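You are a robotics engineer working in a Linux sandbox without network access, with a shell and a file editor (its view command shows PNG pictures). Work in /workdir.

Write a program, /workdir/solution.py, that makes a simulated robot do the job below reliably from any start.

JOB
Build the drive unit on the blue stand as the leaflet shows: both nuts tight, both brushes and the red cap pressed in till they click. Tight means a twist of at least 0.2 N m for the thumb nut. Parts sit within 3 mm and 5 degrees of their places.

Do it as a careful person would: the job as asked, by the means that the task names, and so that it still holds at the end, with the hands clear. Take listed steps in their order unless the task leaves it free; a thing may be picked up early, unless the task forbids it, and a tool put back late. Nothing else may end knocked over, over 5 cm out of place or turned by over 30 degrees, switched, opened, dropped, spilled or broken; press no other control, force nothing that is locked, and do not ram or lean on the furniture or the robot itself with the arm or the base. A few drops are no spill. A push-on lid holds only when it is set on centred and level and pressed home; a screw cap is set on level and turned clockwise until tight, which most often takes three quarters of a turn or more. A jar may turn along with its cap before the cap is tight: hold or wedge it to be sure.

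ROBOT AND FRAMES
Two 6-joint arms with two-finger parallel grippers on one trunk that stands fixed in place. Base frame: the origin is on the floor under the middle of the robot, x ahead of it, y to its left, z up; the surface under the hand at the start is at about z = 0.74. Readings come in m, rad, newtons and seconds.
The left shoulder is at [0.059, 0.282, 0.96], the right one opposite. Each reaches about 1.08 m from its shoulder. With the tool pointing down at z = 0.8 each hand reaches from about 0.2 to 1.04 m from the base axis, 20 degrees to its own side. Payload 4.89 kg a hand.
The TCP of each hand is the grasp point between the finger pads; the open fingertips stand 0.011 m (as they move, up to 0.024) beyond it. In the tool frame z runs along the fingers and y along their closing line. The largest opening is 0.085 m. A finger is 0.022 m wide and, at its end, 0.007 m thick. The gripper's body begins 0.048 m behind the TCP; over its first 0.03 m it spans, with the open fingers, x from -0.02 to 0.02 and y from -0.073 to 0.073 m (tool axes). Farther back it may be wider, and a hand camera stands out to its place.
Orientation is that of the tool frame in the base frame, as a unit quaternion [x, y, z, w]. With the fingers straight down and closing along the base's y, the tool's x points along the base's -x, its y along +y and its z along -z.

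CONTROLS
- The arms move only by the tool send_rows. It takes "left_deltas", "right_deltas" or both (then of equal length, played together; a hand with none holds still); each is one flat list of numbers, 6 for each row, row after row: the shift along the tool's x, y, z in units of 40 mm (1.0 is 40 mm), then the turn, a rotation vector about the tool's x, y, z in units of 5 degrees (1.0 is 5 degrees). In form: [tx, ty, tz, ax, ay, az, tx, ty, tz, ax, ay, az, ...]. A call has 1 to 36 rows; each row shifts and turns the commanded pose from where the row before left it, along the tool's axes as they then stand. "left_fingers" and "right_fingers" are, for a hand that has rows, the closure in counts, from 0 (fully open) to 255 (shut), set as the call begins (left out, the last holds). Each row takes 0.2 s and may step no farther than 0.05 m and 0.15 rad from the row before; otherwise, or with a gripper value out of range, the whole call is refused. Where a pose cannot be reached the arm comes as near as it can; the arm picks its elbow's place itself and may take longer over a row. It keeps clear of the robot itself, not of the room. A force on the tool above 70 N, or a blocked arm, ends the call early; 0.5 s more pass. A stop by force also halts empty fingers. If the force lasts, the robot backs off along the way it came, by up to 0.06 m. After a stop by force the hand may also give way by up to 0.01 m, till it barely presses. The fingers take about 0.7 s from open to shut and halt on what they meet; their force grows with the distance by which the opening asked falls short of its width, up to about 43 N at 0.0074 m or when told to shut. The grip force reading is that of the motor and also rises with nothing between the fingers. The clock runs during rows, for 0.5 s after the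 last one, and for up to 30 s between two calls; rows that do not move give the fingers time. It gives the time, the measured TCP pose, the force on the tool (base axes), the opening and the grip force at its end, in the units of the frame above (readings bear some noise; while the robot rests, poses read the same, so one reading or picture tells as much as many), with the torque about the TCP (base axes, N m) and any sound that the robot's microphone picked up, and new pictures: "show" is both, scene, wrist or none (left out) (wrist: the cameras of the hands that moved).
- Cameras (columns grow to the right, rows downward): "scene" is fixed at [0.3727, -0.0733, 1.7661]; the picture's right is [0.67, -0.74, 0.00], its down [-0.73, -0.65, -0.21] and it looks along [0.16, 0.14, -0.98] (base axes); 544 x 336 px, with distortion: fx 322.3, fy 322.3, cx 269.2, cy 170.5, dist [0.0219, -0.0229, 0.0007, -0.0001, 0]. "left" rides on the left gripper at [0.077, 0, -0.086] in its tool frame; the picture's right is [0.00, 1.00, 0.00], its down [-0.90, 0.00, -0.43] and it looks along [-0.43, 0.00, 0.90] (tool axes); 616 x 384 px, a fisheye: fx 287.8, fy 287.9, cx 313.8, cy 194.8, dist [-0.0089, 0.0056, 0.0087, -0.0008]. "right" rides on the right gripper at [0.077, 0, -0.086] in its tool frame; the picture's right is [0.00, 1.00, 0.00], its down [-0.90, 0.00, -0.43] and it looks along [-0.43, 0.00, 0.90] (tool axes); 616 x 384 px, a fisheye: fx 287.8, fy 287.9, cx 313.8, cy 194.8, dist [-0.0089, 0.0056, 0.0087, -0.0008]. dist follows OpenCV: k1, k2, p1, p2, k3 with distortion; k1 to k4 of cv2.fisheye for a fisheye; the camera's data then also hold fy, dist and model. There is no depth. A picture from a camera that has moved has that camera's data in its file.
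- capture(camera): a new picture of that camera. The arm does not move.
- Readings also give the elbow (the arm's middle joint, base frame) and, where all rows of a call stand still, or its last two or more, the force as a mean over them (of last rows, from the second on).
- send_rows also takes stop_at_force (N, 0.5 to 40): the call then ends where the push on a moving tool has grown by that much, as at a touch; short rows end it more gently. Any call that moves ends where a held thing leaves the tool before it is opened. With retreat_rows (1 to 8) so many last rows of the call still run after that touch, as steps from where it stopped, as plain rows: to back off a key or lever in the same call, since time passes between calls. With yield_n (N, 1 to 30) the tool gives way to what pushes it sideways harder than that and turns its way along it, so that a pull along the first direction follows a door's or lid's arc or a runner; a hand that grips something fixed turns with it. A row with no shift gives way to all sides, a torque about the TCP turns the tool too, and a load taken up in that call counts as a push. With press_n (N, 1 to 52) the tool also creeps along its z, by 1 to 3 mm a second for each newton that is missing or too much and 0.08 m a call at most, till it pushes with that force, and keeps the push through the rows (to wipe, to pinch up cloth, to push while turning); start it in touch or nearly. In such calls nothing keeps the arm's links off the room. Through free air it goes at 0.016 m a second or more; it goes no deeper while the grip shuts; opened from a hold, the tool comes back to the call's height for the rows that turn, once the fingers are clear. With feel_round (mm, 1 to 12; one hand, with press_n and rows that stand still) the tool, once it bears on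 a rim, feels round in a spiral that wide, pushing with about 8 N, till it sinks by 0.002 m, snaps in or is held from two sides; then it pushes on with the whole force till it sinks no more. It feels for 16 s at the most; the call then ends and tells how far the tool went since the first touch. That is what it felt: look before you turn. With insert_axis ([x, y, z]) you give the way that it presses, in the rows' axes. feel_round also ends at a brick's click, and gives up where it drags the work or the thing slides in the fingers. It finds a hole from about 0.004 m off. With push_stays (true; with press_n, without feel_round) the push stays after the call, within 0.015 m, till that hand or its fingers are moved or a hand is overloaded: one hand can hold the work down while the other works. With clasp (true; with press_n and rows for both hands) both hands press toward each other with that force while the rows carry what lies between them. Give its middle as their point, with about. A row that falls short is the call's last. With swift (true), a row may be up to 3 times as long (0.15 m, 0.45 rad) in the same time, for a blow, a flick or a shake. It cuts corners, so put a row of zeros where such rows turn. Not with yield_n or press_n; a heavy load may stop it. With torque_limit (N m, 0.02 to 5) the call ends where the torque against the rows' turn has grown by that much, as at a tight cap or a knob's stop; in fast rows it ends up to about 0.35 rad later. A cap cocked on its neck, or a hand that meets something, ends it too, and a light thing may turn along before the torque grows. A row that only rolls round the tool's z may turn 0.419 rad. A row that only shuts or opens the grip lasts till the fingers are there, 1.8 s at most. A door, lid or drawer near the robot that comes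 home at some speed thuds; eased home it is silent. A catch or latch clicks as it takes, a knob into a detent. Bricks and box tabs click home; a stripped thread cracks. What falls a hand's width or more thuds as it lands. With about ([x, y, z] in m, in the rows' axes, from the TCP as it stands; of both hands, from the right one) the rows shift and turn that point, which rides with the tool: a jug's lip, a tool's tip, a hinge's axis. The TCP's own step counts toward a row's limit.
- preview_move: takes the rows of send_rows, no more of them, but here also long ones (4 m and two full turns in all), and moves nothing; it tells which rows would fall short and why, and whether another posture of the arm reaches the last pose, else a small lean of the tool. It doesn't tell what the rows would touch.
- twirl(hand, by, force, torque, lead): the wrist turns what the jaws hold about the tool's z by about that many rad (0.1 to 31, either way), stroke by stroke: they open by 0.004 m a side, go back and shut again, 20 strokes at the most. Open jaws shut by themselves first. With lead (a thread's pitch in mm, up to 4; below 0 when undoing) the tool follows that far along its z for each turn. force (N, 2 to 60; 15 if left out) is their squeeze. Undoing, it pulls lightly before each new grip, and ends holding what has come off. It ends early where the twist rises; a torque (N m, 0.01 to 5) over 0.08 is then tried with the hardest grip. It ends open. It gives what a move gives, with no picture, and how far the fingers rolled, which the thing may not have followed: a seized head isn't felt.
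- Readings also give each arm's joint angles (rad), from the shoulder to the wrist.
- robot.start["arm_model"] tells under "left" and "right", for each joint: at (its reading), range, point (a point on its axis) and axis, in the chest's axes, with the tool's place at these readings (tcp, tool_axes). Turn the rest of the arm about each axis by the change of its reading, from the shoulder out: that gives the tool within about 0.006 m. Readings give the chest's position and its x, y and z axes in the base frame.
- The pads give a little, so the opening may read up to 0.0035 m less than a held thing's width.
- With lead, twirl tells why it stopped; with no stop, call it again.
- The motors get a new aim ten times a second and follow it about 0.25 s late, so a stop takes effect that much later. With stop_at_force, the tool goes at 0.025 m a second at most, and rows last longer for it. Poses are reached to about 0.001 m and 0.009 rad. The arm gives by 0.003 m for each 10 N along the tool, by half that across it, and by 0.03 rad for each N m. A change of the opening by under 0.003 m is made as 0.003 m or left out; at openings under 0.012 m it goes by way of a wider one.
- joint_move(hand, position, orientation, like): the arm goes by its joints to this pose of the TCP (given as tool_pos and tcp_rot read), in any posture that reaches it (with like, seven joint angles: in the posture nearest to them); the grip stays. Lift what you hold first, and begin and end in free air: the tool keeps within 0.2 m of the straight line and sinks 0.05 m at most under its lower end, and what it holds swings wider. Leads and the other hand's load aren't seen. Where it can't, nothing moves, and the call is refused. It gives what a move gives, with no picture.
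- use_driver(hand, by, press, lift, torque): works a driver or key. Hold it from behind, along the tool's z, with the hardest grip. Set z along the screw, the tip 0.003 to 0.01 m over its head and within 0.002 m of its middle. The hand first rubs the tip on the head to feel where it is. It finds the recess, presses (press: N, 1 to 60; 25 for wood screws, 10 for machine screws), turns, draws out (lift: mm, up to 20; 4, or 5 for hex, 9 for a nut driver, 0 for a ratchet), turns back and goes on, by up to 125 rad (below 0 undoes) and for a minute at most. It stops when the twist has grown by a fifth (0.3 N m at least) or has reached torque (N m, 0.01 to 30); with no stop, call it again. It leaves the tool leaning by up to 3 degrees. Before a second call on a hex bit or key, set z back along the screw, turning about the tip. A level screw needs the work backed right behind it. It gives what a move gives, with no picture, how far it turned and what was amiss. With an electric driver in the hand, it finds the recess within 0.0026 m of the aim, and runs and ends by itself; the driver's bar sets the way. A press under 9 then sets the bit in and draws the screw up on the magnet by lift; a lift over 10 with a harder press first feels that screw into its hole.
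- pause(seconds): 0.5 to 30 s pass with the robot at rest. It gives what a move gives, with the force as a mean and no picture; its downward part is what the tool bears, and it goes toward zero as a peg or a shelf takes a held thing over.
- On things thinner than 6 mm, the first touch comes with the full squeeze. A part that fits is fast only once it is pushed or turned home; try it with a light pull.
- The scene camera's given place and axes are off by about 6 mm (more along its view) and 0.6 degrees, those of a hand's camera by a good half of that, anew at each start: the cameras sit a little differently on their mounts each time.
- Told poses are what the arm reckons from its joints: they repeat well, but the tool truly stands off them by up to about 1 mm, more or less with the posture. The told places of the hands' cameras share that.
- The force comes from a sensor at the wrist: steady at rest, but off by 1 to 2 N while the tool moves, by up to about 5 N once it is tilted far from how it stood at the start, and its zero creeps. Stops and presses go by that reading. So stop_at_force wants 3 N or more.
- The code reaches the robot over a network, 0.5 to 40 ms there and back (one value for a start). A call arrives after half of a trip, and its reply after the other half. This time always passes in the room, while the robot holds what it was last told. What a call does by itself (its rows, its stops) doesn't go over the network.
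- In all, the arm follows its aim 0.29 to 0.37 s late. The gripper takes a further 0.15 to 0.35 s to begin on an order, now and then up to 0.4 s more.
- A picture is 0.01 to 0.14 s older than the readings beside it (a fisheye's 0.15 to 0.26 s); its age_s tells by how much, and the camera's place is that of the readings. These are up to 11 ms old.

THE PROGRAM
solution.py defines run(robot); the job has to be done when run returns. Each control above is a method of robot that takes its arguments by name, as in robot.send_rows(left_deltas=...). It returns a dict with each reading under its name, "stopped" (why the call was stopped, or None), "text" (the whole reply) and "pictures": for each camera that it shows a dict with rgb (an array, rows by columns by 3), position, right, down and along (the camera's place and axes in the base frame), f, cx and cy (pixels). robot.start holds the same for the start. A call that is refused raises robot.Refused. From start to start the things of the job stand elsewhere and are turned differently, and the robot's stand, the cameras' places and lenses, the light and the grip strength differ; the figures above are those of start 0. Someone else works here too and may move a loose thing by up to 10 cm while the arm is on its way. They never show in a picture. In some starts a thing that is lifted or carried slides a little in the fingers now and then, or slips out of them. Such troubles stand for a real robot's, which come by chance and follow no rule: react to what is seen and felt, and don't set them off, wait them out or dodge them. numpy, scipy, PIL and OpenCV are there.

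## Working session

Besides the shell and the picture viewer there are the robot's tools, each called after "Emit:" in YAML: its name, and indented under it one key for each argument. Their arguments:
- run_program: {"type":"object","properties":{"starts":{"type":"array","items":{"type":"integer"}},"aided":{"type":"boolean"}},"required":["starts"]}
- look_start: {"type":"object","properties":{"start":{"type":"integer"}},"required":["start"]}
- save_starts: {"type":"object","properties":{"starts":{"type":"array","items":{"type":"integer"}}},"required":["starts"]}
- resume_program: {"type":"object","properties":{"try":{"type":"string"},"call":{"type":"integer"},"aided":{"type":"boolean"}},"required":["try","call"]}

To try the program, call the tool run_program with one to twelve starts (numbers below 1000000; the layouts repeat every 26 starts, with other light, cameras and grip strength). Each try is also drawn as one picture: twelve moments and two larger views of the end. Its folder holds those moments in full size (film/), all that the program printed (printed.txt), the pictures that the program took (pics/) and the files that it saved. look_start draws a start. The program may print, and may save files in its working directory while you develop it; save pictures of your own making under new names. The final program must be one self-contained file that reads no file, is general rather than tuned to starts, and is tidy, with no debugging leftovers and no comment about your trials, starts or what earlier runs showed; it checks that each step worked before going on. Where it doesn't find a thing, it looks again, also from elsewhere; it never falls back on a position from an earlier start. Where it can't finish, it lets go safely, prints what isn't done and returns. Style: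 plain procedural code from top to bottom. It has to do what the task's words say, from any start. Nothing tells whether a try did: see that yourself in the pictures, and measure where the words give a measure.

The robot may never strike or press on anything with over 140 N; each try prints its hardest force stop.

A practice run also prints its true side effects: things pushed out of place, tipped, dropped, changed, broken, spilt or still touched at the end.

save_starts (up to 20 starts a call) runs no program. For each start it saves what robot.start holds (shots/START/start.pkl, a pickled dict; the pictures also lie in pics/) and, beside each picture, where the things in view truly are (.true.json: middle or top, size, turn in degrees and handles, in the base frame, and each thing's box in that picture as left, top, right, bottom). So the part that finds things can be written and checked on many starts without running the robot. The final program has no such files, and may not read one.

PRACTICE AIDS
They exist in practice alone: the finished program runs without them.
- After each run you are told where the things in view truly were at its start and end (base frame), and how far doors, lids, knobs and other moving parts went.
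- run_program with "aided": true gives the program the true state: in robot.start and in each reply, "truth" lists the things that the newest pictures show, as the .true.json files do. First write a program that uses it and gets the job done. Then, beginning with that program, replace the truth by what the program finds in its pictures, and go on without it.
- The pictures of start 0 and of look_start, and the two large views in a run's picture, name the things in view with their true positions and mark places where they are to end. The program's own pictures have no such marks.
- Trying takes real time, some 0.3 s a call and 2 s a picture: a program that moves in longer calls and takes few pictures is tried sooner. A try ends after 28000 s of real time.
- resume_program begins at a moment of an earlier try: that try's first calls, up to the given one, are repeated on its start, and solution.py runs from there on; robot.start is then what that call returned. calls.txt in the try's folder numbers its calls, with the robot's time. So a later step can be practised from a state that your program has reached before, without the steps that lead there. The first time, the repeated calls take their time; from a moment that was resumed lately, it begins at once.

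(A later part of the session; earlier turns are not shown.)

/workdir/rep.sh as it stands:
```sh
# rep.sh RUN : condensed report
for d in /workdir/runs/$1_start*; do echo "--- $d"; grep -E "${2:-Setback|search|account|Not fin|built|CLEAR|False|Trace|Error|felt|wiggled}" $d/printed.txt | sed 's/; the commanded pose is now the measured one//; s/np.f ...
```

Emit:
run_program:
  starts: [140,126,127,106]

```text
start 140: the program ran to its end; ended at 1375 s after 725 calls; force stops 0; side effects: none; picture: runs/032_start140/film.png
truly, at the start (base frame, m): end shield middle [0.67, 0.09, 0.803], turned -76.0 degrees; field stack middle [0.705, 0.301, 0.763], turned -50.0 degrees; motor armature middle [0.384, -0.079, 0.762], turned 85.0 degrees; brush bracket middle [0.613, -0.075, 0.762], turned 12.0 degrees; ball bearing middle [0.532, -0.074, 0.759], turned -90.0 degrees; short sleeve middle [0.36, 0.315, 0.753], turned 101.0 degrees; long sleeve middle [0.563, 0.231, 0.746], turned 84.0 degrees; thick washer middle [0.457, 0.331, 0.758], turned -90.0 degrees; ball bearing middle [0.532, -0.128, 0.759], turned -90.0 degrees; short sleeve middle [0.415, 0.319, 0.753], turned 121.0 degrees; long sleeve middle [0.562, 0.085, 0.763], turned -25.0 degrees; thick washer middle [0.457, 0.277, 0.758], turned -90.0 degrees; shaft collar middle [0.351, -0.279, 0.747], turned 100.0 degrees; cooling fan middle [0.415, -0.098, 0.747], turned -101.0 degrees; belt pulley middle [0.386, 0.022, 0.749], turned 121.0 degrees; thumb nut middle [0.705, 0.011, 0.747], turned 127.0 degrees
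truly, at the end (base frame, m): end shield middle [0.565, 0.05, 0.843], turned -90.0 degrees; field stack middle [0.564, 0.05, 0.83], turned -90.0 degrees; motor armature middle [0.565, 0.05, 0.85], turned 51.0 degrees; brush bracket middle [0.564, 0.05, 0.878], turned 90.0 degrees; ball bearing middle [0.564, 0.05, 0.892], turned -90.0 degrees; short sleeve middle [0.604, 0.05, 0.801], turned 101.0 degrees; long sleeve middle [0.604, 0.051, 0.862], turned 82.0 degrees; thick washer middle [0.526, 0.05, 0.889], turned -90.0 degrees; ball bearing middle [0.564, 0.05, 0.792], turned -96.0 degrees; short sleeve middle [0.525, 0.051, 0.801], turned 117.0 degrees; long sleeve middle [0.525, 0.05, 0.862], turned -26.0 degrees; thick washer middle [0.604, 0.05, 0.889], turned -90.0 degrees; shaft collar middle [0.564, 0.05, 0.904], turned 100.0 degrees; cooling fan middle [0.565, 0.05, 0.918], turned -90.0 degrees; belt pulley middle [0.564, 0.05, 0.933], turned 122.0 degrees; thumb nut middle [0.526, 0.05, 0.898], turned 137.0 degrees
80 [1.21 0.   2.71] True
   closely [-0.87  0.21  0.  ] 0.87 0.73 #93
   grasp  F[-0.1 -0.1  0.1] Tz0.01 o17.5 
   inhand [-0.01  0.02 -0.  ] [-0. -0. -0.] -1 0.60 0.60 #94
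   pin rod's end [-0.88  0.29] 0.78 #95
   pin shaft's end [-0.6  -0.14] 0.68 #96
   before [-1.1   0.11 57.79]
   advanced [-0.3  -0.19  0.79] 0.00 F[ 0.1 -0.3  0.5] Tz0.01 o17.5 ['stopped in row 18  FORCE']
   pin rod's end [-0.71 -0.2 ] 0.69 #97
   pin shaft's end [-0.43 -0.19] 0.80 #98
== state 658: collar  2963s cpu167 clock1255
   PLAN fan right 0 56 [1.18 0.02 1.19] True
   closely [-0.31  0.34 -0.  ] 0.83 0.78 #99
   grasp  F[ 0.6 -0.3  0.4] Tz0.04 o55.6 
   inhand [ 0.01  0.33 -0.18] [-0.06 -1.83  0.1 ] -7 0.76 0.74 #100
   pin rod's end [-0.59  0.29] 0.76 #101
   before [-0.35  0.25 43.29]
   advanced [-0.45  0.05  1.09] 0.00 F[ 0.5 -0.2  0.7] Tz-0.01 o55.6 ['stopped in row 14  FORCE']
   pin rod's end [-0.88  0.26] 0.70 #102
   pin shaft's end [-0.5  -0.09] 0.81 #103
== state 676: fan  3026s cpu169 clock1284
   PLAN pulley left 0 40 [1.29 0.   1.29] True
   closely [ 0.32  0.26 -0.  ] 0.76 0.74 #104
   grasp  F[-0.3 -0.4 -0.4] Tz-0.01 o39.6 
   inhand [ 0.01  0.1  -0.  ] [-0.   -0.01 -0.  ] -1 0.58 0.58 #105
   pin rod's end [-1.2   0.48] 0.75 #106
   before [-0.16  0.72 30.99]
   advanced [-0.86  0.12  0.49] 0.00 F[-0.1  0.1  1.1] Tz-0.02 o39.6 ['stopped in row 12  FORCE']
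   pin rod's end [-0.63 -0.43] 0.68 #107
   pin shaft's end [-0.53  0.14] 0.46 #108
== state 695: pulley  3094s cpu172 clock1321
   PLAN cap right 0 17 [1.18 0.12 2.81] True
   closely [-0.43 -0.2  -0.  ] 0.92 0.84 #109
   grasp  F[0.3 0.3 0.6] Tz0.03 o16.8 
   inhand [ 0.    0.35 -0.  ] [ 0.  0. -0.] -1 0.88 0.88 #110
   pin rod's end [-0.21  0.03] 0.81 #111
   pin rod's end [-0.29 -0.47] 0.74 #112
   pin shaft's end [-0.25 -0.26] 0.78 #113
   before [-0.88  0.26 10.89]
   advanced [ 0.02 -0.54  1.19] 0.00 F[0.2 0.2 1.1] Tz0.04 o16.8 ['stopped in row 8 ( FORCE']
   pin rod's end [-0.56  0.12] 0.80 #114
   pin rod's end [-0.29 -0.04] 0.76 #115
== state 714: cap  3157s cpu175 clock1355
   press 0.06 [ 0.48 -0.4   1.36] F[ 0.4 -0.1  4.2] Tz0.02 o0.0 
   press -1.44 [ 0.08 -0.6   1.26] F[0.9 0.1 6.5] Tz0.04 o0.0 
   press -2.94 [ 0.28 -0.4   1.16] F[0.8 0.5 8.4] Tz0.04 o0.0 
   press -4.44 [-0.12 -0.3   0.26] F[ 0.7  0.4 10.3] Tz0.02 o0.0 ['heard: snap']
   press -5.94 [-0.22 -0.2   0.26] F[ 1.1  0.5 12.6] Tz0.03 o0.0 
   press -7.44 [-0.02 -0.1   0.16] F[ 0.4  0.6 15.4] Tz0.01 o0.0 
The drive unit is built.

start 126: the program ran to its end; ended at 1204 s after 614 calls; force stops 0; side effects: none; picture: runs/032_start126/film.png
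truly, at the start (base frame, m): end shield middle [0.676, 0.035, 0.803], turned -6.0 degrees; field stack middle [0.644, 0.28, 0.763], turned 131.0 degrees; motor armature middle [0.376, -0.197, 0.768], turned -67.0 degrees; brush bracket middle [0.705, -0.122, 0.756], turned -9.0 degrees; ball bearing middle [0.532, -0.174, 0.759], turned -90.0 degrees; short sleeve middle [0.475, 0.135, 0.762], turned 16.0 degrees; long sleeve middle [0.569, 0.091, 0.757], turned -169.0 degrees; thick washer middle [0.457, 0.231, 0.758], turned -90.0 degrees; ball bearing middle [0.532, -0.228, 0.759], turned -90.0 degrees; short sleeve middle [0.64, -0.132, 0.753], turned 50.0 degrees; long sleeve middle [0.618, 0.167, 0.757], turned 144.0 degrees; thick washer middle [0.457, 0.177, 0.758], turned -90.0 degrees; shaft collar middle [0.586, -0.129, 0.749], turned 176.0 degrees; cooling fan middle [0.405, -0.2, 0.746], turned -90.0 degrees; belt pulley middle [0.4, -0.067, 0.749], turned 143.0 degrees; thumb nut middle [0.409, 0.3, 0.747], turned 30.0 degrees
truly, at the end (base frame, m): end shield middle [0.565, -0.05, 0.843], turned 90.0 degrees; field stack middle [0.565, -0.05, 0.83], turned 90.0 degrees; motor armature middle [0.565, -0.05, 0.85], turned 26.0 degrees; brush bracket middle [0.565, -0.05, 0.878], turned -90.0 degrees; ball bearing middle [0.565, -0.05, 0.792], turned -91.0 degrees; short sleeve middle [0.526, -0.05, 0.801], turned 16.0 degrees; long sleeve middle [0.526, -0.05, 0.862], turned -179.0 degrees; thick washer middle [0.604, -0.05, 0.889], turned -90.0 degrees; ball bearing middle [0.565, -0.05, 0.892], turned -79.0 degrees; short sleeve middle [0.604, -0.049, 0.801], turned 54.0 degrees; long sleeve middle [0.604, -0.05, 0.862], turned 134.0 degrees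; thick washer middle [0.527, -0.05, 0.889], turned -90.0 degrees; shaft collar middle [0.566, -0.05, 0.904], turned 158.0 degrees; cooling fan middle [0.566, -0.05, 0.918], turned -91.0 degrees; belt pulley middle [0.566, -0.05, 0.933], turned 143.0 degrees; thumb nut middle [0.604, -0.05, 0.898], turned 22.0 degrees

   press -6.20 [19.4 17.7] -0.62 [0.32 0.53] F[-1.6 20.1  3.6] Tz-0.10 o0.0 
   PLAN collar right -75 17.80 [1.53 1.75 7.85] True
   closely [ 1.08  0.62 -2.24] 0.72 0.80 #94
   PLAN collar right 45 17.80 [1.79 1.64 6.94] True
   closely [-0.07 -1.12 -0.  ] 0.88 0.78 #95
   grasp  F[-0.3  0.2 -0.5] Tz-0.01 o17.9 
   inhand [0.2  0.04 0.21] [ 0.01 -2.61  0.04] -11 0.74 0.69 #96
   before [ 0.25  0.06 58.63]
   advanced [0.95 0.66 7.83] 9.69 F[-2.   0.  -1.5] Tz0.15 o17.6 
   pin shaft's end [0.11 0.7 ] 0.79 #97
   stuck? 0.64 3.65 0.64 -0.01 #98
== state 549: collar  2616s cpu173 clock1097
   PLAN fan right 0 56 [1.18 0.01 1.19] True
   closely [-0.3   0.47 -0.  ] 0.84 0.78 #99
   grasp  F[-0.5  0.3 -0.5] Tz0.00 o55.7 
   inhand [0.05 0.35 0.  ] [ 0.   -0.01  0.02] -1 0.75 0.75 #100
   pin rod's end [-0.32 -0.33] 0.75 #101
   before [ 0.65  0.19 43.6 ]
   advanced [ 0.55 -0.01  0.4 ] 0.00 F[-0.8  0.4  0.7] Tz-0.01 o55.7 ['stopped in row 14  FORCE']
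   pin rod's end [-0.41  0.06] 0.75 #102
   pin shaft's end [0.26 0.49] 0.76 #103
== state 567: fan  2685s cpu175 clock1128
   PLAN pulley right 0 40 [1.29 0.   1.29] True
   closely [ 0.01  0.36 -0.  ] 0.75 0.72 #104
   grasp  F[0.2 0.2 0.2] Tz0.00 o39.7 
   inhand [-0.02  0.2   0.  ] [-0. -0.  0.] -1 0.63 0.63 #105
   pin rod's end [-0.36  0.45] 0.77 #106
   before [ 0.76 -0.61 31.  ]
   advanced [0.86 0.29 0.3 ] 0.00 F[-0.7  0.4  0. ] Tz0.01 o39.7 ['stopped in row 12  FORCE']
   pin rod's end [-0.38  0.4 ] 0.73 #107
   pin shaft's end [0.34 0.74] 0.53 #108
== state 585: pulley  2754s cpu179 clock1157
   PLAN cap right 0 17 [1.18 0.   2.68] True
   closely [-0.13  0.5   0.  ] 0.93 0.85 #109
   grasp  F[-1.1  0.9 -0.5] Tz0.00 o16.6 
   inhand [ 0.03  0.18 -0.6 ] [ 0.07 -1.05  0.16] -9 0.87 0.84 #110
   pin rod's end [-0.71  0.03] 0.77 #111
   pin shaft's end [-0.18  0.74] 0.56 #112
   before [ 0.74  0.55 12.4 ]
   advanced [0.64 0.65 1.9 ] 0 F[0.  0.  1.1] Tz-0.02 o16.6 ['stopped in row 8 ( FORCE']
   pin rod's end [-0.35 -0.54] 0.71 #113
== state 603: cap  2815s cpu181 clock1186
   press -0.73 [ 0.25 -0.51  0.67] F[-1.   0.3  4.4] Tz-0.01 o0.0 
   press -2.23 [ 0.35 -0.41  0.57] F[-1.2  0.1  6.5] Tz-0.01 o0.0 
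   press -3.73 [ 0.55 -0.31  0.47] F[-1.4 -0.1  8.6] Tz-0.01 o0.0 
   press -5.23 [ 0.35 -0.21 -0.33] F[-2.2 -0.2 11.2] Tz0.00 o0.0 ['heard: snap']
   press -6.73 [ 0.35 -0.11 -0.43] F[-2.2 -0.3 12.5] Tz0.01 o0.0 
   press -8.23 [ 0.45 -0.01 -0.43] F[-2.7 -0.7 16.6] Tz0.00 o0.0 
The drive unit is built.

start 127: the program ran to its end; ended at 1315 s after 654 calls; force stops 0; side effects: none; picture: runs/032_start127/film.png
truly, at the start (base frame, m): end shield middle [0.738, 0.363, 0.803], turned -122.0 degrees; field stack middle [0.864, 0.419, 0.763], turned -92.0 degrees; motor armature middle [0.853, -0.018, 0.76], turned -175.0 degrees; brush bracket middle [0.806, 0.069, 0.762], turned 106.0 degrees; ball bearing middle [0.637, 0.037, 0.759], turned -88.0 degrees; short sleeve middle [0.592, 0.213, 0.753], turned 156.0 degrees; long sleeve middle [0.466, 0.318, 0.757], turned 125.0 degrees; thick washer middle [0.579, 0.427, 0.758], turned -92.0 degrees; ball bearing middle [0.639, -0.017, 0.759], turned -88.0 degrees; short sleeve middle [0.492, -0.029, 0.753], turned 21.0 degrees; long sleeve middle [0.632, 0.517, 0.757], turned 130.0 degrees; thick washer middle [0.577, 0.373, 0.758], turned -92.0 degrees; shaft collar middle [0.762, 0.174, 0.747], turned 48.0 degrees; cooling fan middle [0.471, -0.097, 0.746], turned -161.0 degrees; belt pulley middle [0.503, -0.172, 0.749], turned 102.0 degrees; thumb nut middle [0.485, 0.143, 0.747], turned -165.0 degrees
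truly, at the end (base frame, m): end shield middle [0.665, 0.15, 0.843], turned 90.0 degrees; field stack middle [0.666, 0.15, 0.83], turned -90.0 degrees; motor armature middle [0.665, 0.15, 0.85], turned -84.0 degrees; brush bracket middle [0.665, 0.15, 0.878], turned 90.0 degrees; ball bearing middle [0.665, 0.15, 0.792], turned -90.0 degrees; short sleeve middle [0.626, 0.15, 0.801], turned 156.0 degrees; long sleeve middle [0.704, 0.15, 0.862], turned 115.0 degrees; thick washer middle [0.627, 0.15, 0.889], turned -93.0 degrees; ball bearing middle [0.666, 0.15, 0.892], turned -76.0 degrees; short sleeve middle [0.705, 0.15, 0.801], turned -38.0 degrees; long sleeve middle [0.626, 0.15, 0.862], turned 125.0 degrees; thick washer middle [0.705, 0.15, 0.889], turned -93.0 degrees; shaft collar middle [0.666, 0.15, 0.904], turned 40.0 degrees; cooling fan middle [0.666, 0.15, 0.918], turned -150.0 degrees; belt pulley middle [0.666, 0.15, 0.933], turned 103.0 degrees; thumb nut middle [0.626, 0.15, 0.898], turned 170.0 degrees
lock1163
   PLAN fan right 0 56 [1.18 0.02 1.19] True
   closely [ 0.12  0.14 -0.  ] 0.83 0.76 #96
   grasp  F[0.4 0.2 0.7] Tz0.02 o55.4 
   inhand [0.05 0.1  0.12] [ 0.06 -1.47  0.28] -12 0.75 0.74 #97
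   pin rod's end [-0.83  0.59] 0.72 #98
   before [ 0.55 -0.16 44.  ]
   advanced [ 0.65  0.24 38.4 ] 0.00 F[ 0.3  1.2 -0.3] Tz0.00 o55.4 ['stopped in row 6 ( FORCE']
   inhand [0.27 0.03 0.06] [ 0.03 -2.44 -0.05] -2 0.71 0.70 #99
   pin rod's end [-0.98  0.25] 0.69 #100
   advanced [ 0.94  0.41 39.23] 0.00 F[0.4 1.2 0.5] Tz0.02 o55.4 ['stopped in row 3 ( FORCE']
   felt [1.38 0.77 1.93] F[-5.8  1.3  6.4] Tz0.02 o55.4 ['the right tool went since the first touch: [0.0013, 0.0001, -0.0005]']
   pin rod's end [-0.3  -0.41] 0.69 #101
   pin shaft's end [-0.11  0.32] 0.85 #102
== state 599: fan  2932s cpu187 clock1224
   PLAN pulley right 0 40 [1.29 0.   1.29] True
   closely [ 0.13  0.38 -0.  ] 0.73 0.69 #103
   grasp  F[0.2 0.2 0.8] Tz0.02 o39.2 
   inhand [-0.04  0.03 -0.  ] [-0. -0. -0.] -1 0.59 0.59 #104
   pin rod's end [ 0.32 -0.67] 0.76 #105
   before [-0.93 -0.03 31.  ]
   advanced [-0.73  0.17  0.5 ] 0.00 F[1.  0.6 0.5] Tz0.01 o39.2 ['stopped in row 12  FORCE']
   pin rod's end [-0.6  0.1] 0.69 #106
   pin shaft's end [-0.36  0.2 ] 0.68 #107
== state 617: pulley  2996s cpu191 clock1254
   PLAN cap left 0 17 [1.38 0.   2.89] True
   closely [0.58 0.21 0.  ] 0.86 0.83 #108
   grasp  F[ 0.1 -0.6 -0.1] Tz0.00 o16.9 
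   inhand [-0.04  0.26 -0.69] [ 0.09 -0.93  0.06] -11 0.82 0.74 #109
   pin rod's end [ 0.49 -0.32] 0.77 #110
   pin shaft's end [0.35 0.43] 0.62 #111
   before [ 0.13  0.63 12.29]
   advanced [0.59 0.33 0.39] 0 F[ 0.6 -0.6 -1.7] Tz-0.01 o16.9 ['heard: snap', 'stopped in row 9 ( FORCE']
   pin rod's end [ 0.2 -0.2] 0.72 #112
== state 639: cap  3065s cpu193 clock1293
   press -2.23 [ 0.25  0.16 -0.83] F[-0.4  0.   4.5] Tz0.01 o0.0 
   press -3.73 [ 0.45  0.16 -0.83] F[-0.2 -0.1  6.6] Tz0.01 o0.0 
   press -5.23 [ 0.55 -0.24 -1.13] F[-0.7  0.   8.6] Tz0.01 o0.0 
   press -6.73 [ 0.15 -0.34 -1.13] F[-0.2  0.1 12.4] Tz0.00 o0.0 
   press -8.23 [ 0.75 -0.54 -1.13] F[-0.6  0.4 14.2] Tz0.00 o0.0 
   press -9.73 [ 0.55  0.06 -1.23] F[-0.7  0.  18.3] Tz0.01 o0.0 
   press -11.23 [ 0.55 -0.24 -1.23] F[-0.5  0.5 20.5] Tz0.00 o0.0 
   press -12.73 [ 0.65 -0.64 -1.33] F[-0.6  0.7 24.2] Tz-0.02 o0.0 
   press -14.23 [ 0.95 -0.14 -1.33] F[-0.7  0.1 26.5] Tz-0.01 o0.0 
   press -15.73 [ 1.35 -0.54 -1.33] F[-1.4  0.8 30.3] Tz0.01 o0.0 
The drive unit is built.

start 106: the program ran to its end; ended at 1293 s after 635 calls; force stops 0; side effects: none; picture: runs/032_start106/film.png
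truly, at the start (base frame, m): end shield middle [0.725, 0.142, 0.803], turned 76.0 degrees; field stack middle [0.66, 0.343, 0.763], turned 38.0 degrees; motor armature middle [0.775, -0.25, 0.769], turned -179.0 degrees; brush bracket middle [0.704, -0.046, 0.763], turned -48.0 degrees; ball bearing middle [0.582, -0.074, 0.759], turned -90.0 degrees; short sleeve middle [0.537, 0.111, 0.753], turned -170.0 degrees; long sleeve middle [0.613, 0.104, 0.763], turned 10.0 degrees; thick washer middle [0.507, 0.331, 0.758], turned -90.0 degrees; ball bearing middle [0.582, -0.128, 0.759], turned -90.0 degrees; short sleeve middle [0.648, 0.199, 0.753], turned 4.0 degrees; long sleeve middle [0.708, 0.211, 0.757], turned 90.0 degrees; thick washer middle [0.507, 0.277, 0.758], turned -90.0 degrees; shaft collar middle [0.449, -0.112, 0.747], turned 171.0 degrees; cooling fan middle [0.439, -0.033, 0.746], turned -106.0 degrees; belt pulley middle [0.483, 0.1, 0.749], turned 127.0 degrees; thumb nut middle [0.756, 0.232, 0.747], turned -157.0 degrees
truly, at the end (base frame, m): end shield middle [0.615, 0.05, 0.843], turned 90.0 degrees; field stack middle [0.615, 0.051, 0.83], turned 90.0 degrees; motor armature middle [0.615, 0.051, 0.85], turned -22.0 degrees; brush bracket middle [0.615, 0.051, 0.878], turned -90.0 degrees; ball bearing middle [0.616, 0.051, 0.892], turned -101.0 degrees; short sleeve middle [0.654, 0.051, 0.801], turned -171.0 degrees; long sleeve middle [0.654, 0.051, 0.862], turned -59.0 degrees; thick washer middle [0.576, 0.05, 0.889], turned -90.0 degrees; ball bearing middle [0.615, 0.051, 0.792], turned -93.0 degrees; short sleeve middle [0.576, 0.051, 0.801], turned 3.0 degrees; long sleeve middle [0.576, 0.051, 0.862], turned 91.0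 degrees; thick washer middle [0.654, 0.05, 0.889], turned -90.0 degrees; shaft collar middle [0.616, 0.051, 0.904], turned 170.0 degrees; cooling fan middle [0.616, 0.051, 0.918], turned -121.0 degrees; belt pulley middle [0.615, 0.051, 0.933], turned 126.0 degrees; thumb nut middle [0.576, 0.051, 0.898], turned 175.0 degrees
20 [19.21 19.29] -0.58 [0.23 0.72] F[-3.  16.3  3.7] Tz-0.23 o0.0 
   PLAN collar right 0 17.80 [1.21 0.   2.71] True
   closely [-0.02  0.46  0.  ] 0.90 0.77 #89
   grasp  F[ 0.8 -1.7  0.1] Tz-0.04 o17.6 
   inhand [0.01 0.13 0.  ] [ 0. -0.  0.] -1 0.53 0.53 #90
   pin rod's end [-0.5   0.84] 0.82 #91
   pin shaft's end [-0.62  0.59] 0.79 #92
   before [ 0.22  0.82 57.9 ]
   advanced [0.82 0.28 0.8 ] 0.00 F[ 0.8 -1.2  1.1] Tz-0.03 o17.6 ['stopped in row 18  FORCE']
   pin rod's end [-0.79  0.6 ] 0.75 #93
   pin shaft's end [-0.64  0.52] 0.79 #94
== state 566: collar  2869s cpu158 clock1166
   PLAN fan right 0 56 [1.18 0.02 1.19] True
   closely [-0.52  0.48 -0.  ] 0.85 0.76 #95
   grasp  F[ 0.7 -1.1  0.5] Tz-0.03 o55.7 
   inhand [0.05 0.47 0.43] [ 0.1  -0.99  0.12] -8 0.74 0.72 #96
   pin rod's end [-0.61  0.4 ] 0.72 #97
   before [-0.24  0.2  43.08]
   advanced [ 0.06 -0.5   0.38] 0.00 F[ 0.9 -1.4  1.3] Tz-0.05 o55.7 ['stopped in row 13  FORCE']
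   pin rod's end [-0.66  0.42] 0.74 #98
   pin shaft's end [-0.63  0.38] 0.83 #99
== state 584: fan  2937s cpu160 clock1196
   PLAN pulley left 0 40 [1.29 0.01 1.3 ] True
   closely [-0.19  0.28 -0.  ] 0.74 0.69 #100
   grasp  F[-0.4 -0.7  0.6] Tz-0.02 o39.2 
   inhand [0.04 0.3  0.  ] [ 0. -0. -0.] -1 0.63 0.63 #101
   pin rod's end [-0.2   0.85] 0.74 #102
   before [-0.17  0.6  31.3 ]
   advanced [-0.27  0.6   0.7 ] 0.00 F[-0.4 -0.5  1.7] Tz-0.03 o39.2 ['stopped in row 12  FORCE']
   pin rod's end [-0.1  0.8] 0.74 #103
   pin shaft's end [0.1  0.56] 0.75 #104
== state 603: pulley  3010s cpu164 clock1235
   PLAN cap right 0 17 [1.18 0.02 2.71] True
   closely [-0.17  0.18  0.  ] 0.94 0.86 #105
   grasp  F[ 1.4 -1.3  0.9] Tz-0.04 o16.8 
   inhand [ 0.02  0.51 -0.56] [ 0.25 -0.91  0.01] -11 0.85 0.80 #106
   pin rod's end [-0.74  0.2 ] 0.68 #107
   pin shaft's end [-0.36  0.58] 0.71 #108
   before [-0.08  0.55 12.26]
   advanced [-0.13  1.36  1.76] 0 F[ 1.1 -0.9  1. ] Tz-0.04 o16.8 ['stopped in row 9 ( FORCE']
   pin rod's end [-0.7   0.06] 0.71 #109
== state 624: cap  3084s cpu166 clock1273
   press 0.36 [ 0.62 -0.    1.76] F[ 1.3 -1.3  4.1] Tz-0.04 o0.0 
   press -1.14 [0.82 0.2  1.66] F[ 1.3 -1.3  6.1] Tz-0.05 o0.0 
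   press -2.64 [ 0.42 -0.1   1.56] F[ 1.5 -1.3  7.9] Tz-0.04 o0.0 
   press -4.14 [0.92 0.4  0.56] F[ 1.  -1.3  9.3] Tz-0.04 o0.0 ['heard: snap']
   press -5.64 [0.72 0.2  0.56] F[ 1.4 -1.3 10.8] Tz-0.04 o0.0 
   press -7.14 [1.32 0.6  0.46] F[ 0.7 -1.4 15.2] Tz-0.04 o0.0 
The drive unit is built.
```

```bash
cd /workdir; sh rep.sh 032 "Setback|search|account|Not fin|CLEAR|False|Trace|Error|felt|OUT OF|AIM|pressturn|neighbour"; grep -v "\[\] \[\] \[\]" /tmp/s12.txt; diff <(sed 's/ [0-9]*s / /; s/c[0-9.\/]*\(;\|$\)/;/g' /tmp/old11.txt) <(sed 's/ [0-9]*s / /; s/c[0-9.\/]*\(;\|$\)/;/g' /tmp/new11.txt) | cut -c1-250; wc -l /tmp/new11.txt; grep -c snap runs/032_start*/printed.txt
```

```text
--- /workdir/runs/032_start106
   PLAN armature right 90 39.30 [1.5  0.18 1.73] False
   felt [-0.33  0.67  1.  ] F[-6.7 -5.8  3.3] Tz-0.13 o23.5 ['the left tool went since the first touch: [0.0009, 0.0039, -0.0002]']
   felt [-1.72  0.36  2.  ] F[ 5.1 -0.1  0.2] Tz-0.01 o17.9 ['the left tool went since the first touch: [-0.0034, -0.0007, 0.0002]', 'stopped in row 3
   AIM TURNED [-0.31 -0.14  4.5 ] F[ 1.  -0.2  0.1] Tz-0.03 o35.6 
   AIM TURNED [0.1  0.05 3.35] F[-0.2 -1.1  0.1] Tz-0.03 o34.7 
   AIM TURNED [ 0.05 -0.1   3.3 ] F[ 0.2 -1.4 -0.1] Tz-0.03 o35.3 
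--- /workdir/runs/032_start126
   felt [-0.74  0.18  1.  ] F[ 3.3 -0.1 -2. ] Tz-0.02 o57.9 ['the right tool went since the first touch: [-0.0016, -0.0002, 0.0003]', 'stopped in row 
   AIM TURNED [ 0.09 -0.21  2.62] F[0.3 0.3 0.2] Tz0.02 o35.2 
   AIM TURNED [-0.1  -0.05  2.62] F[ 0.6  1.2 -0.6] Tz0.01 o35.2 
--- /workdir/runs/032_start127
   PLAN bracket left 0 56.50 [1.   1.29 2.29] False
   felt [-0.77  1.99  0.08] F[ 3.1  0.4 -2.7] Tz-0.39 o23.8 ['the left tool went since the first touch: [-0.0007, 0.0012, -0.0488]', 'stopped in row 3
   felt [1.27 0.88 2.69] F[-3.9 -1.5  1.4] Tz0.00 o13.0 ['the left tool went since the first touch: [0.0014, 0.0014, 0.0]', 'stopped in row 3 (left ha
   felt [-0.68 -0.9   0.2 ] F[3.1 1.9 0. ] Tz0.00 o13.0 ['the left tool went since the first touch: [-0.0024, -0.001, 0.0002]', 'stopped in row 3 (lef
   felt [1.38 0.77 1.93] F[-5.8  1.3  6.4] Tz0.02 o55.4 ['the right tool went since the first touch: [0.0013, 0.0001, -0.0005]']
--- /workdir/runs/032_start140
   CLEAR long sleeve
   stroke OUT OF REACH [387.15 319.02 794.49] [396.89 328.79 805.8 ] F[0.1 1.8 0.4] Tz-0.10 o22.3 ['right hand out of reach, approached as far as the 
   stroke OUT OF REACH [387.15 319.02 794.49] [396.99 328.89 805.8 ] F[0.2 1.8 0.5] Tz-0.09 o22.3 ['right hand out of reach, approached as far as the 
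   stroke OUT OF REACH [387.15 319.02 794.49] [396.99 328.89 805.8 ] F[-0.2  2.   0.2] Tz-0.11 o22.3 ['right hand out of reach, approached as far as t
   stroke OUT OF REACH [391.02 318.93 789.29] [396.99 328.89 805.8 ] F[0.  2.  0.1] Tz-0.11 o22.3 ['right hand out of reach, approached as far as the 
   stroke OUT OF REACH [391.02 318.93 789.29] [396.99 328.89 805.8 ] F[0.  2.1 0.4] Tz-0.11 o22.3 ['right hand out of reach, approached as far as the 
Setback: the fingers met something on their way to the short sleeve
   stroke OUT OF REACH [388.02 318.93 794.49] [396.89 328.69 806.6 ] F[ 0.   1.4 -0.3] Tz-0.06 o22.3 ['right hand out of reach, approached as far as t
   stroke OUT OF REACH [388.02 318.93 794.49] [396.59 328.59 806.7 ] F[0.2 1.5 0.2] Tz-0.08 o22.3 ['right hand out of reach, approached as far as the 
   stroke OUT OF REACH [388.02 318.93 794.49] [396.49 328.59 806.5 ] F[0.1 1.7 0. ] Tz-0.09 o22.3 ['right hand out of reach, approached as far as the 
   stroke OUT OF REACH [390.94 318.94 789.29] [396.59 328.59 806.5 ] F[0.1 1.6 0.1] Tz-0.09 o22.3 ['right hand out of reach, approached as far as the 
   stroke OUT OF REACH [390.94 318.94 789.29] [396.59 328.59 806.5 ] F[ 0.2  1.8 -0.1] Tz-0.09 o22.3 ['right hand out of reach, approached as far as t
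Setback: the fingers met something on their way to the short sleeve
   PLAN short sleeve left 0 12.70 [1.29 3.05 4.34] False
   pressturn 35.34 [ 1.4  -1.33 -4.65] F[0.1 0.  4.9] Tz-0.06 o12.7 ['stopped in row 8 (left hand): the torque grew by the amount asked']
   pressturn 23.58 [ 1.7  -1.73 -4.55] F[1.6 0.3 4.1] Tz0.00 o12.7 ['stopped in row 8 (left hand): the torque grew by the amount asked']
   search nut [(([704., 107., 748.]), (0.81), 0)]
   pressturn 27.18 [ 0.4  -1.54 -4.95] F[ 0.4 -0.3  4.6] Tz-0.02 o12.7 ['stopped in row 8 (left hand): the torque grew by the amount asked']
   pressturn 29.32 [ 0.6  -1.94 -4.55] F[ 1.4 -0.1  3.2] Tz-0.02 o12.7 ['stopped in row 8 (left hand): the torque grew by the amount asked']
3 19s [] [] ['cradle 0.56']
4 18s ['short sleeve@[630. 132.] d1 a13 s0.88 true0.65'] [] []
5 27s [] [] ['cradle 0.56']
6 33s ['collar@[ 670. -188.] d1 a89 s0.74 true0.63'] [] []
7 30s [] [] ['short sleeve 0.59']
8 33s [] [] ['bearing 0.57']
9 36s [] [] ['shield 0.57']
10 29s ['bracket@[613. -75.] d1 a13 s0.76 true0.62'] [] []
14 102s [] [] ['cradle 0.55']
15 60s ['bracket@[715.   4.] d2 a16 s0.75 true0.56'] [] []
18 43s [] [] ['cradle 0.59']
21 33s ['long sleeve@[706. 251.] d1 a25 s0.85 true0.48'] [] []
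22 40s ['collar@[ 586. -129.] d2 a16 s0.74 true0.77'] [] ['armature 0.55', 'brush 0.60', 'short sleeve 0.56']
25 44s [] [] ['bearing 0.59']
26 /tmp/new11.txt
runs/032_start106/printed.txt:3
runs/032_start126/printed.txt:3
runs/032_start127/printed.txt:2
runs/032_start140/printed.txt:2
```

View /workdir/runs/032_start127/film.png

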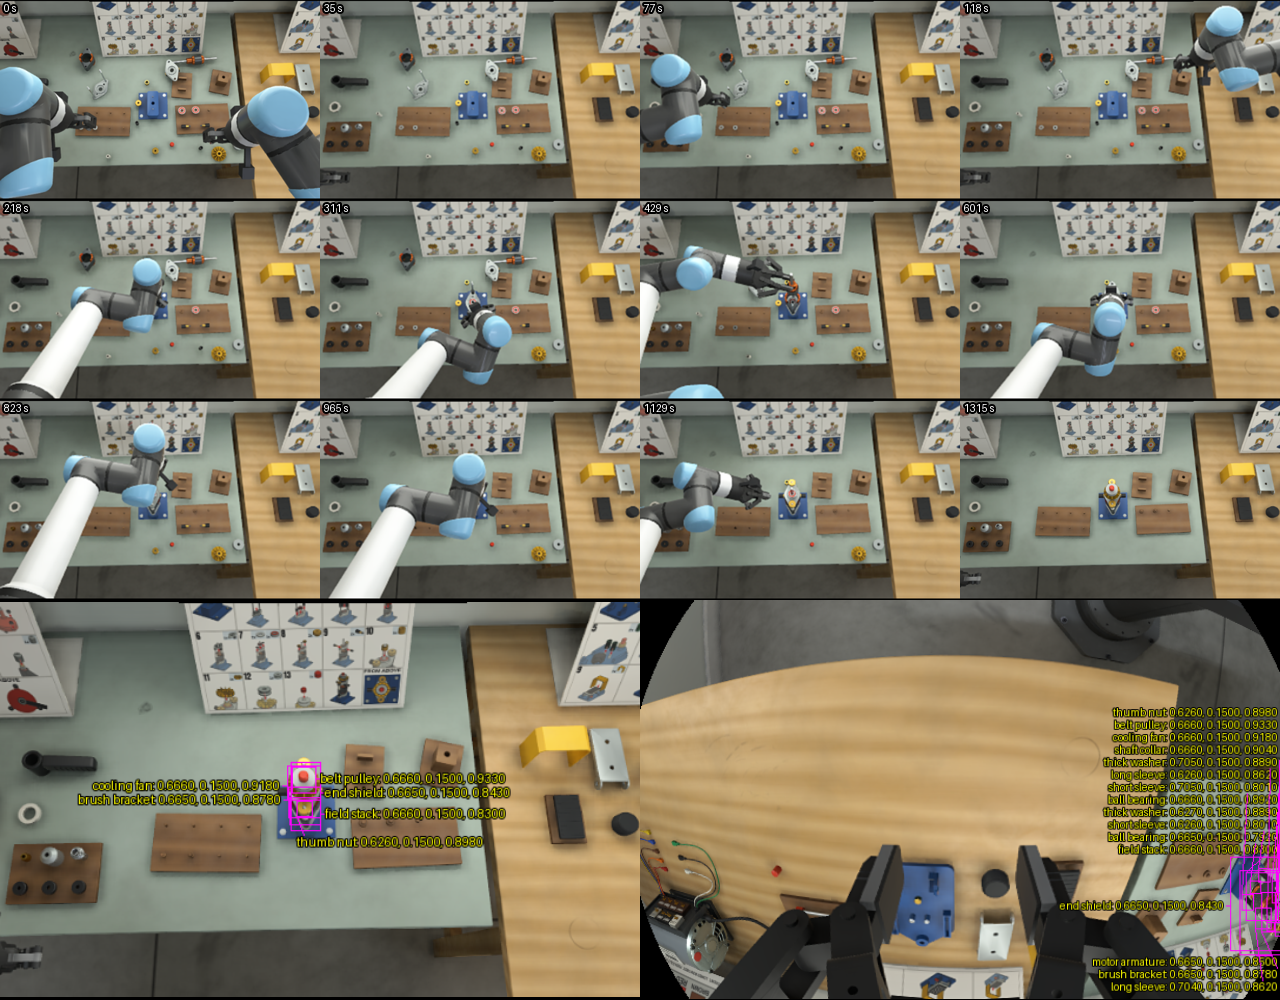

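```bash
cd /workdir && wc -l src/*
```

```text
    98 src/10_basics.py
   143 src/20_shapes.py
    72 src/25_parts.py
    72 src/30_camera.py
    51 src/35_colours.py
   131 src/40_fit.py
   251 src/45_find.py
   159 src/60_arms.py
   133 src/65_clear.py
   165 src/70_survey.py
   148 src/75_grasp.py
   143 src/78_seats.py
   113 src/80_pick.py
   104 src/82_held.py
   237 src/85_fit.py
    43 src/86_recover.py
   130 src/87_fasten.py
    73 src/90_run.py
  2266 total
```

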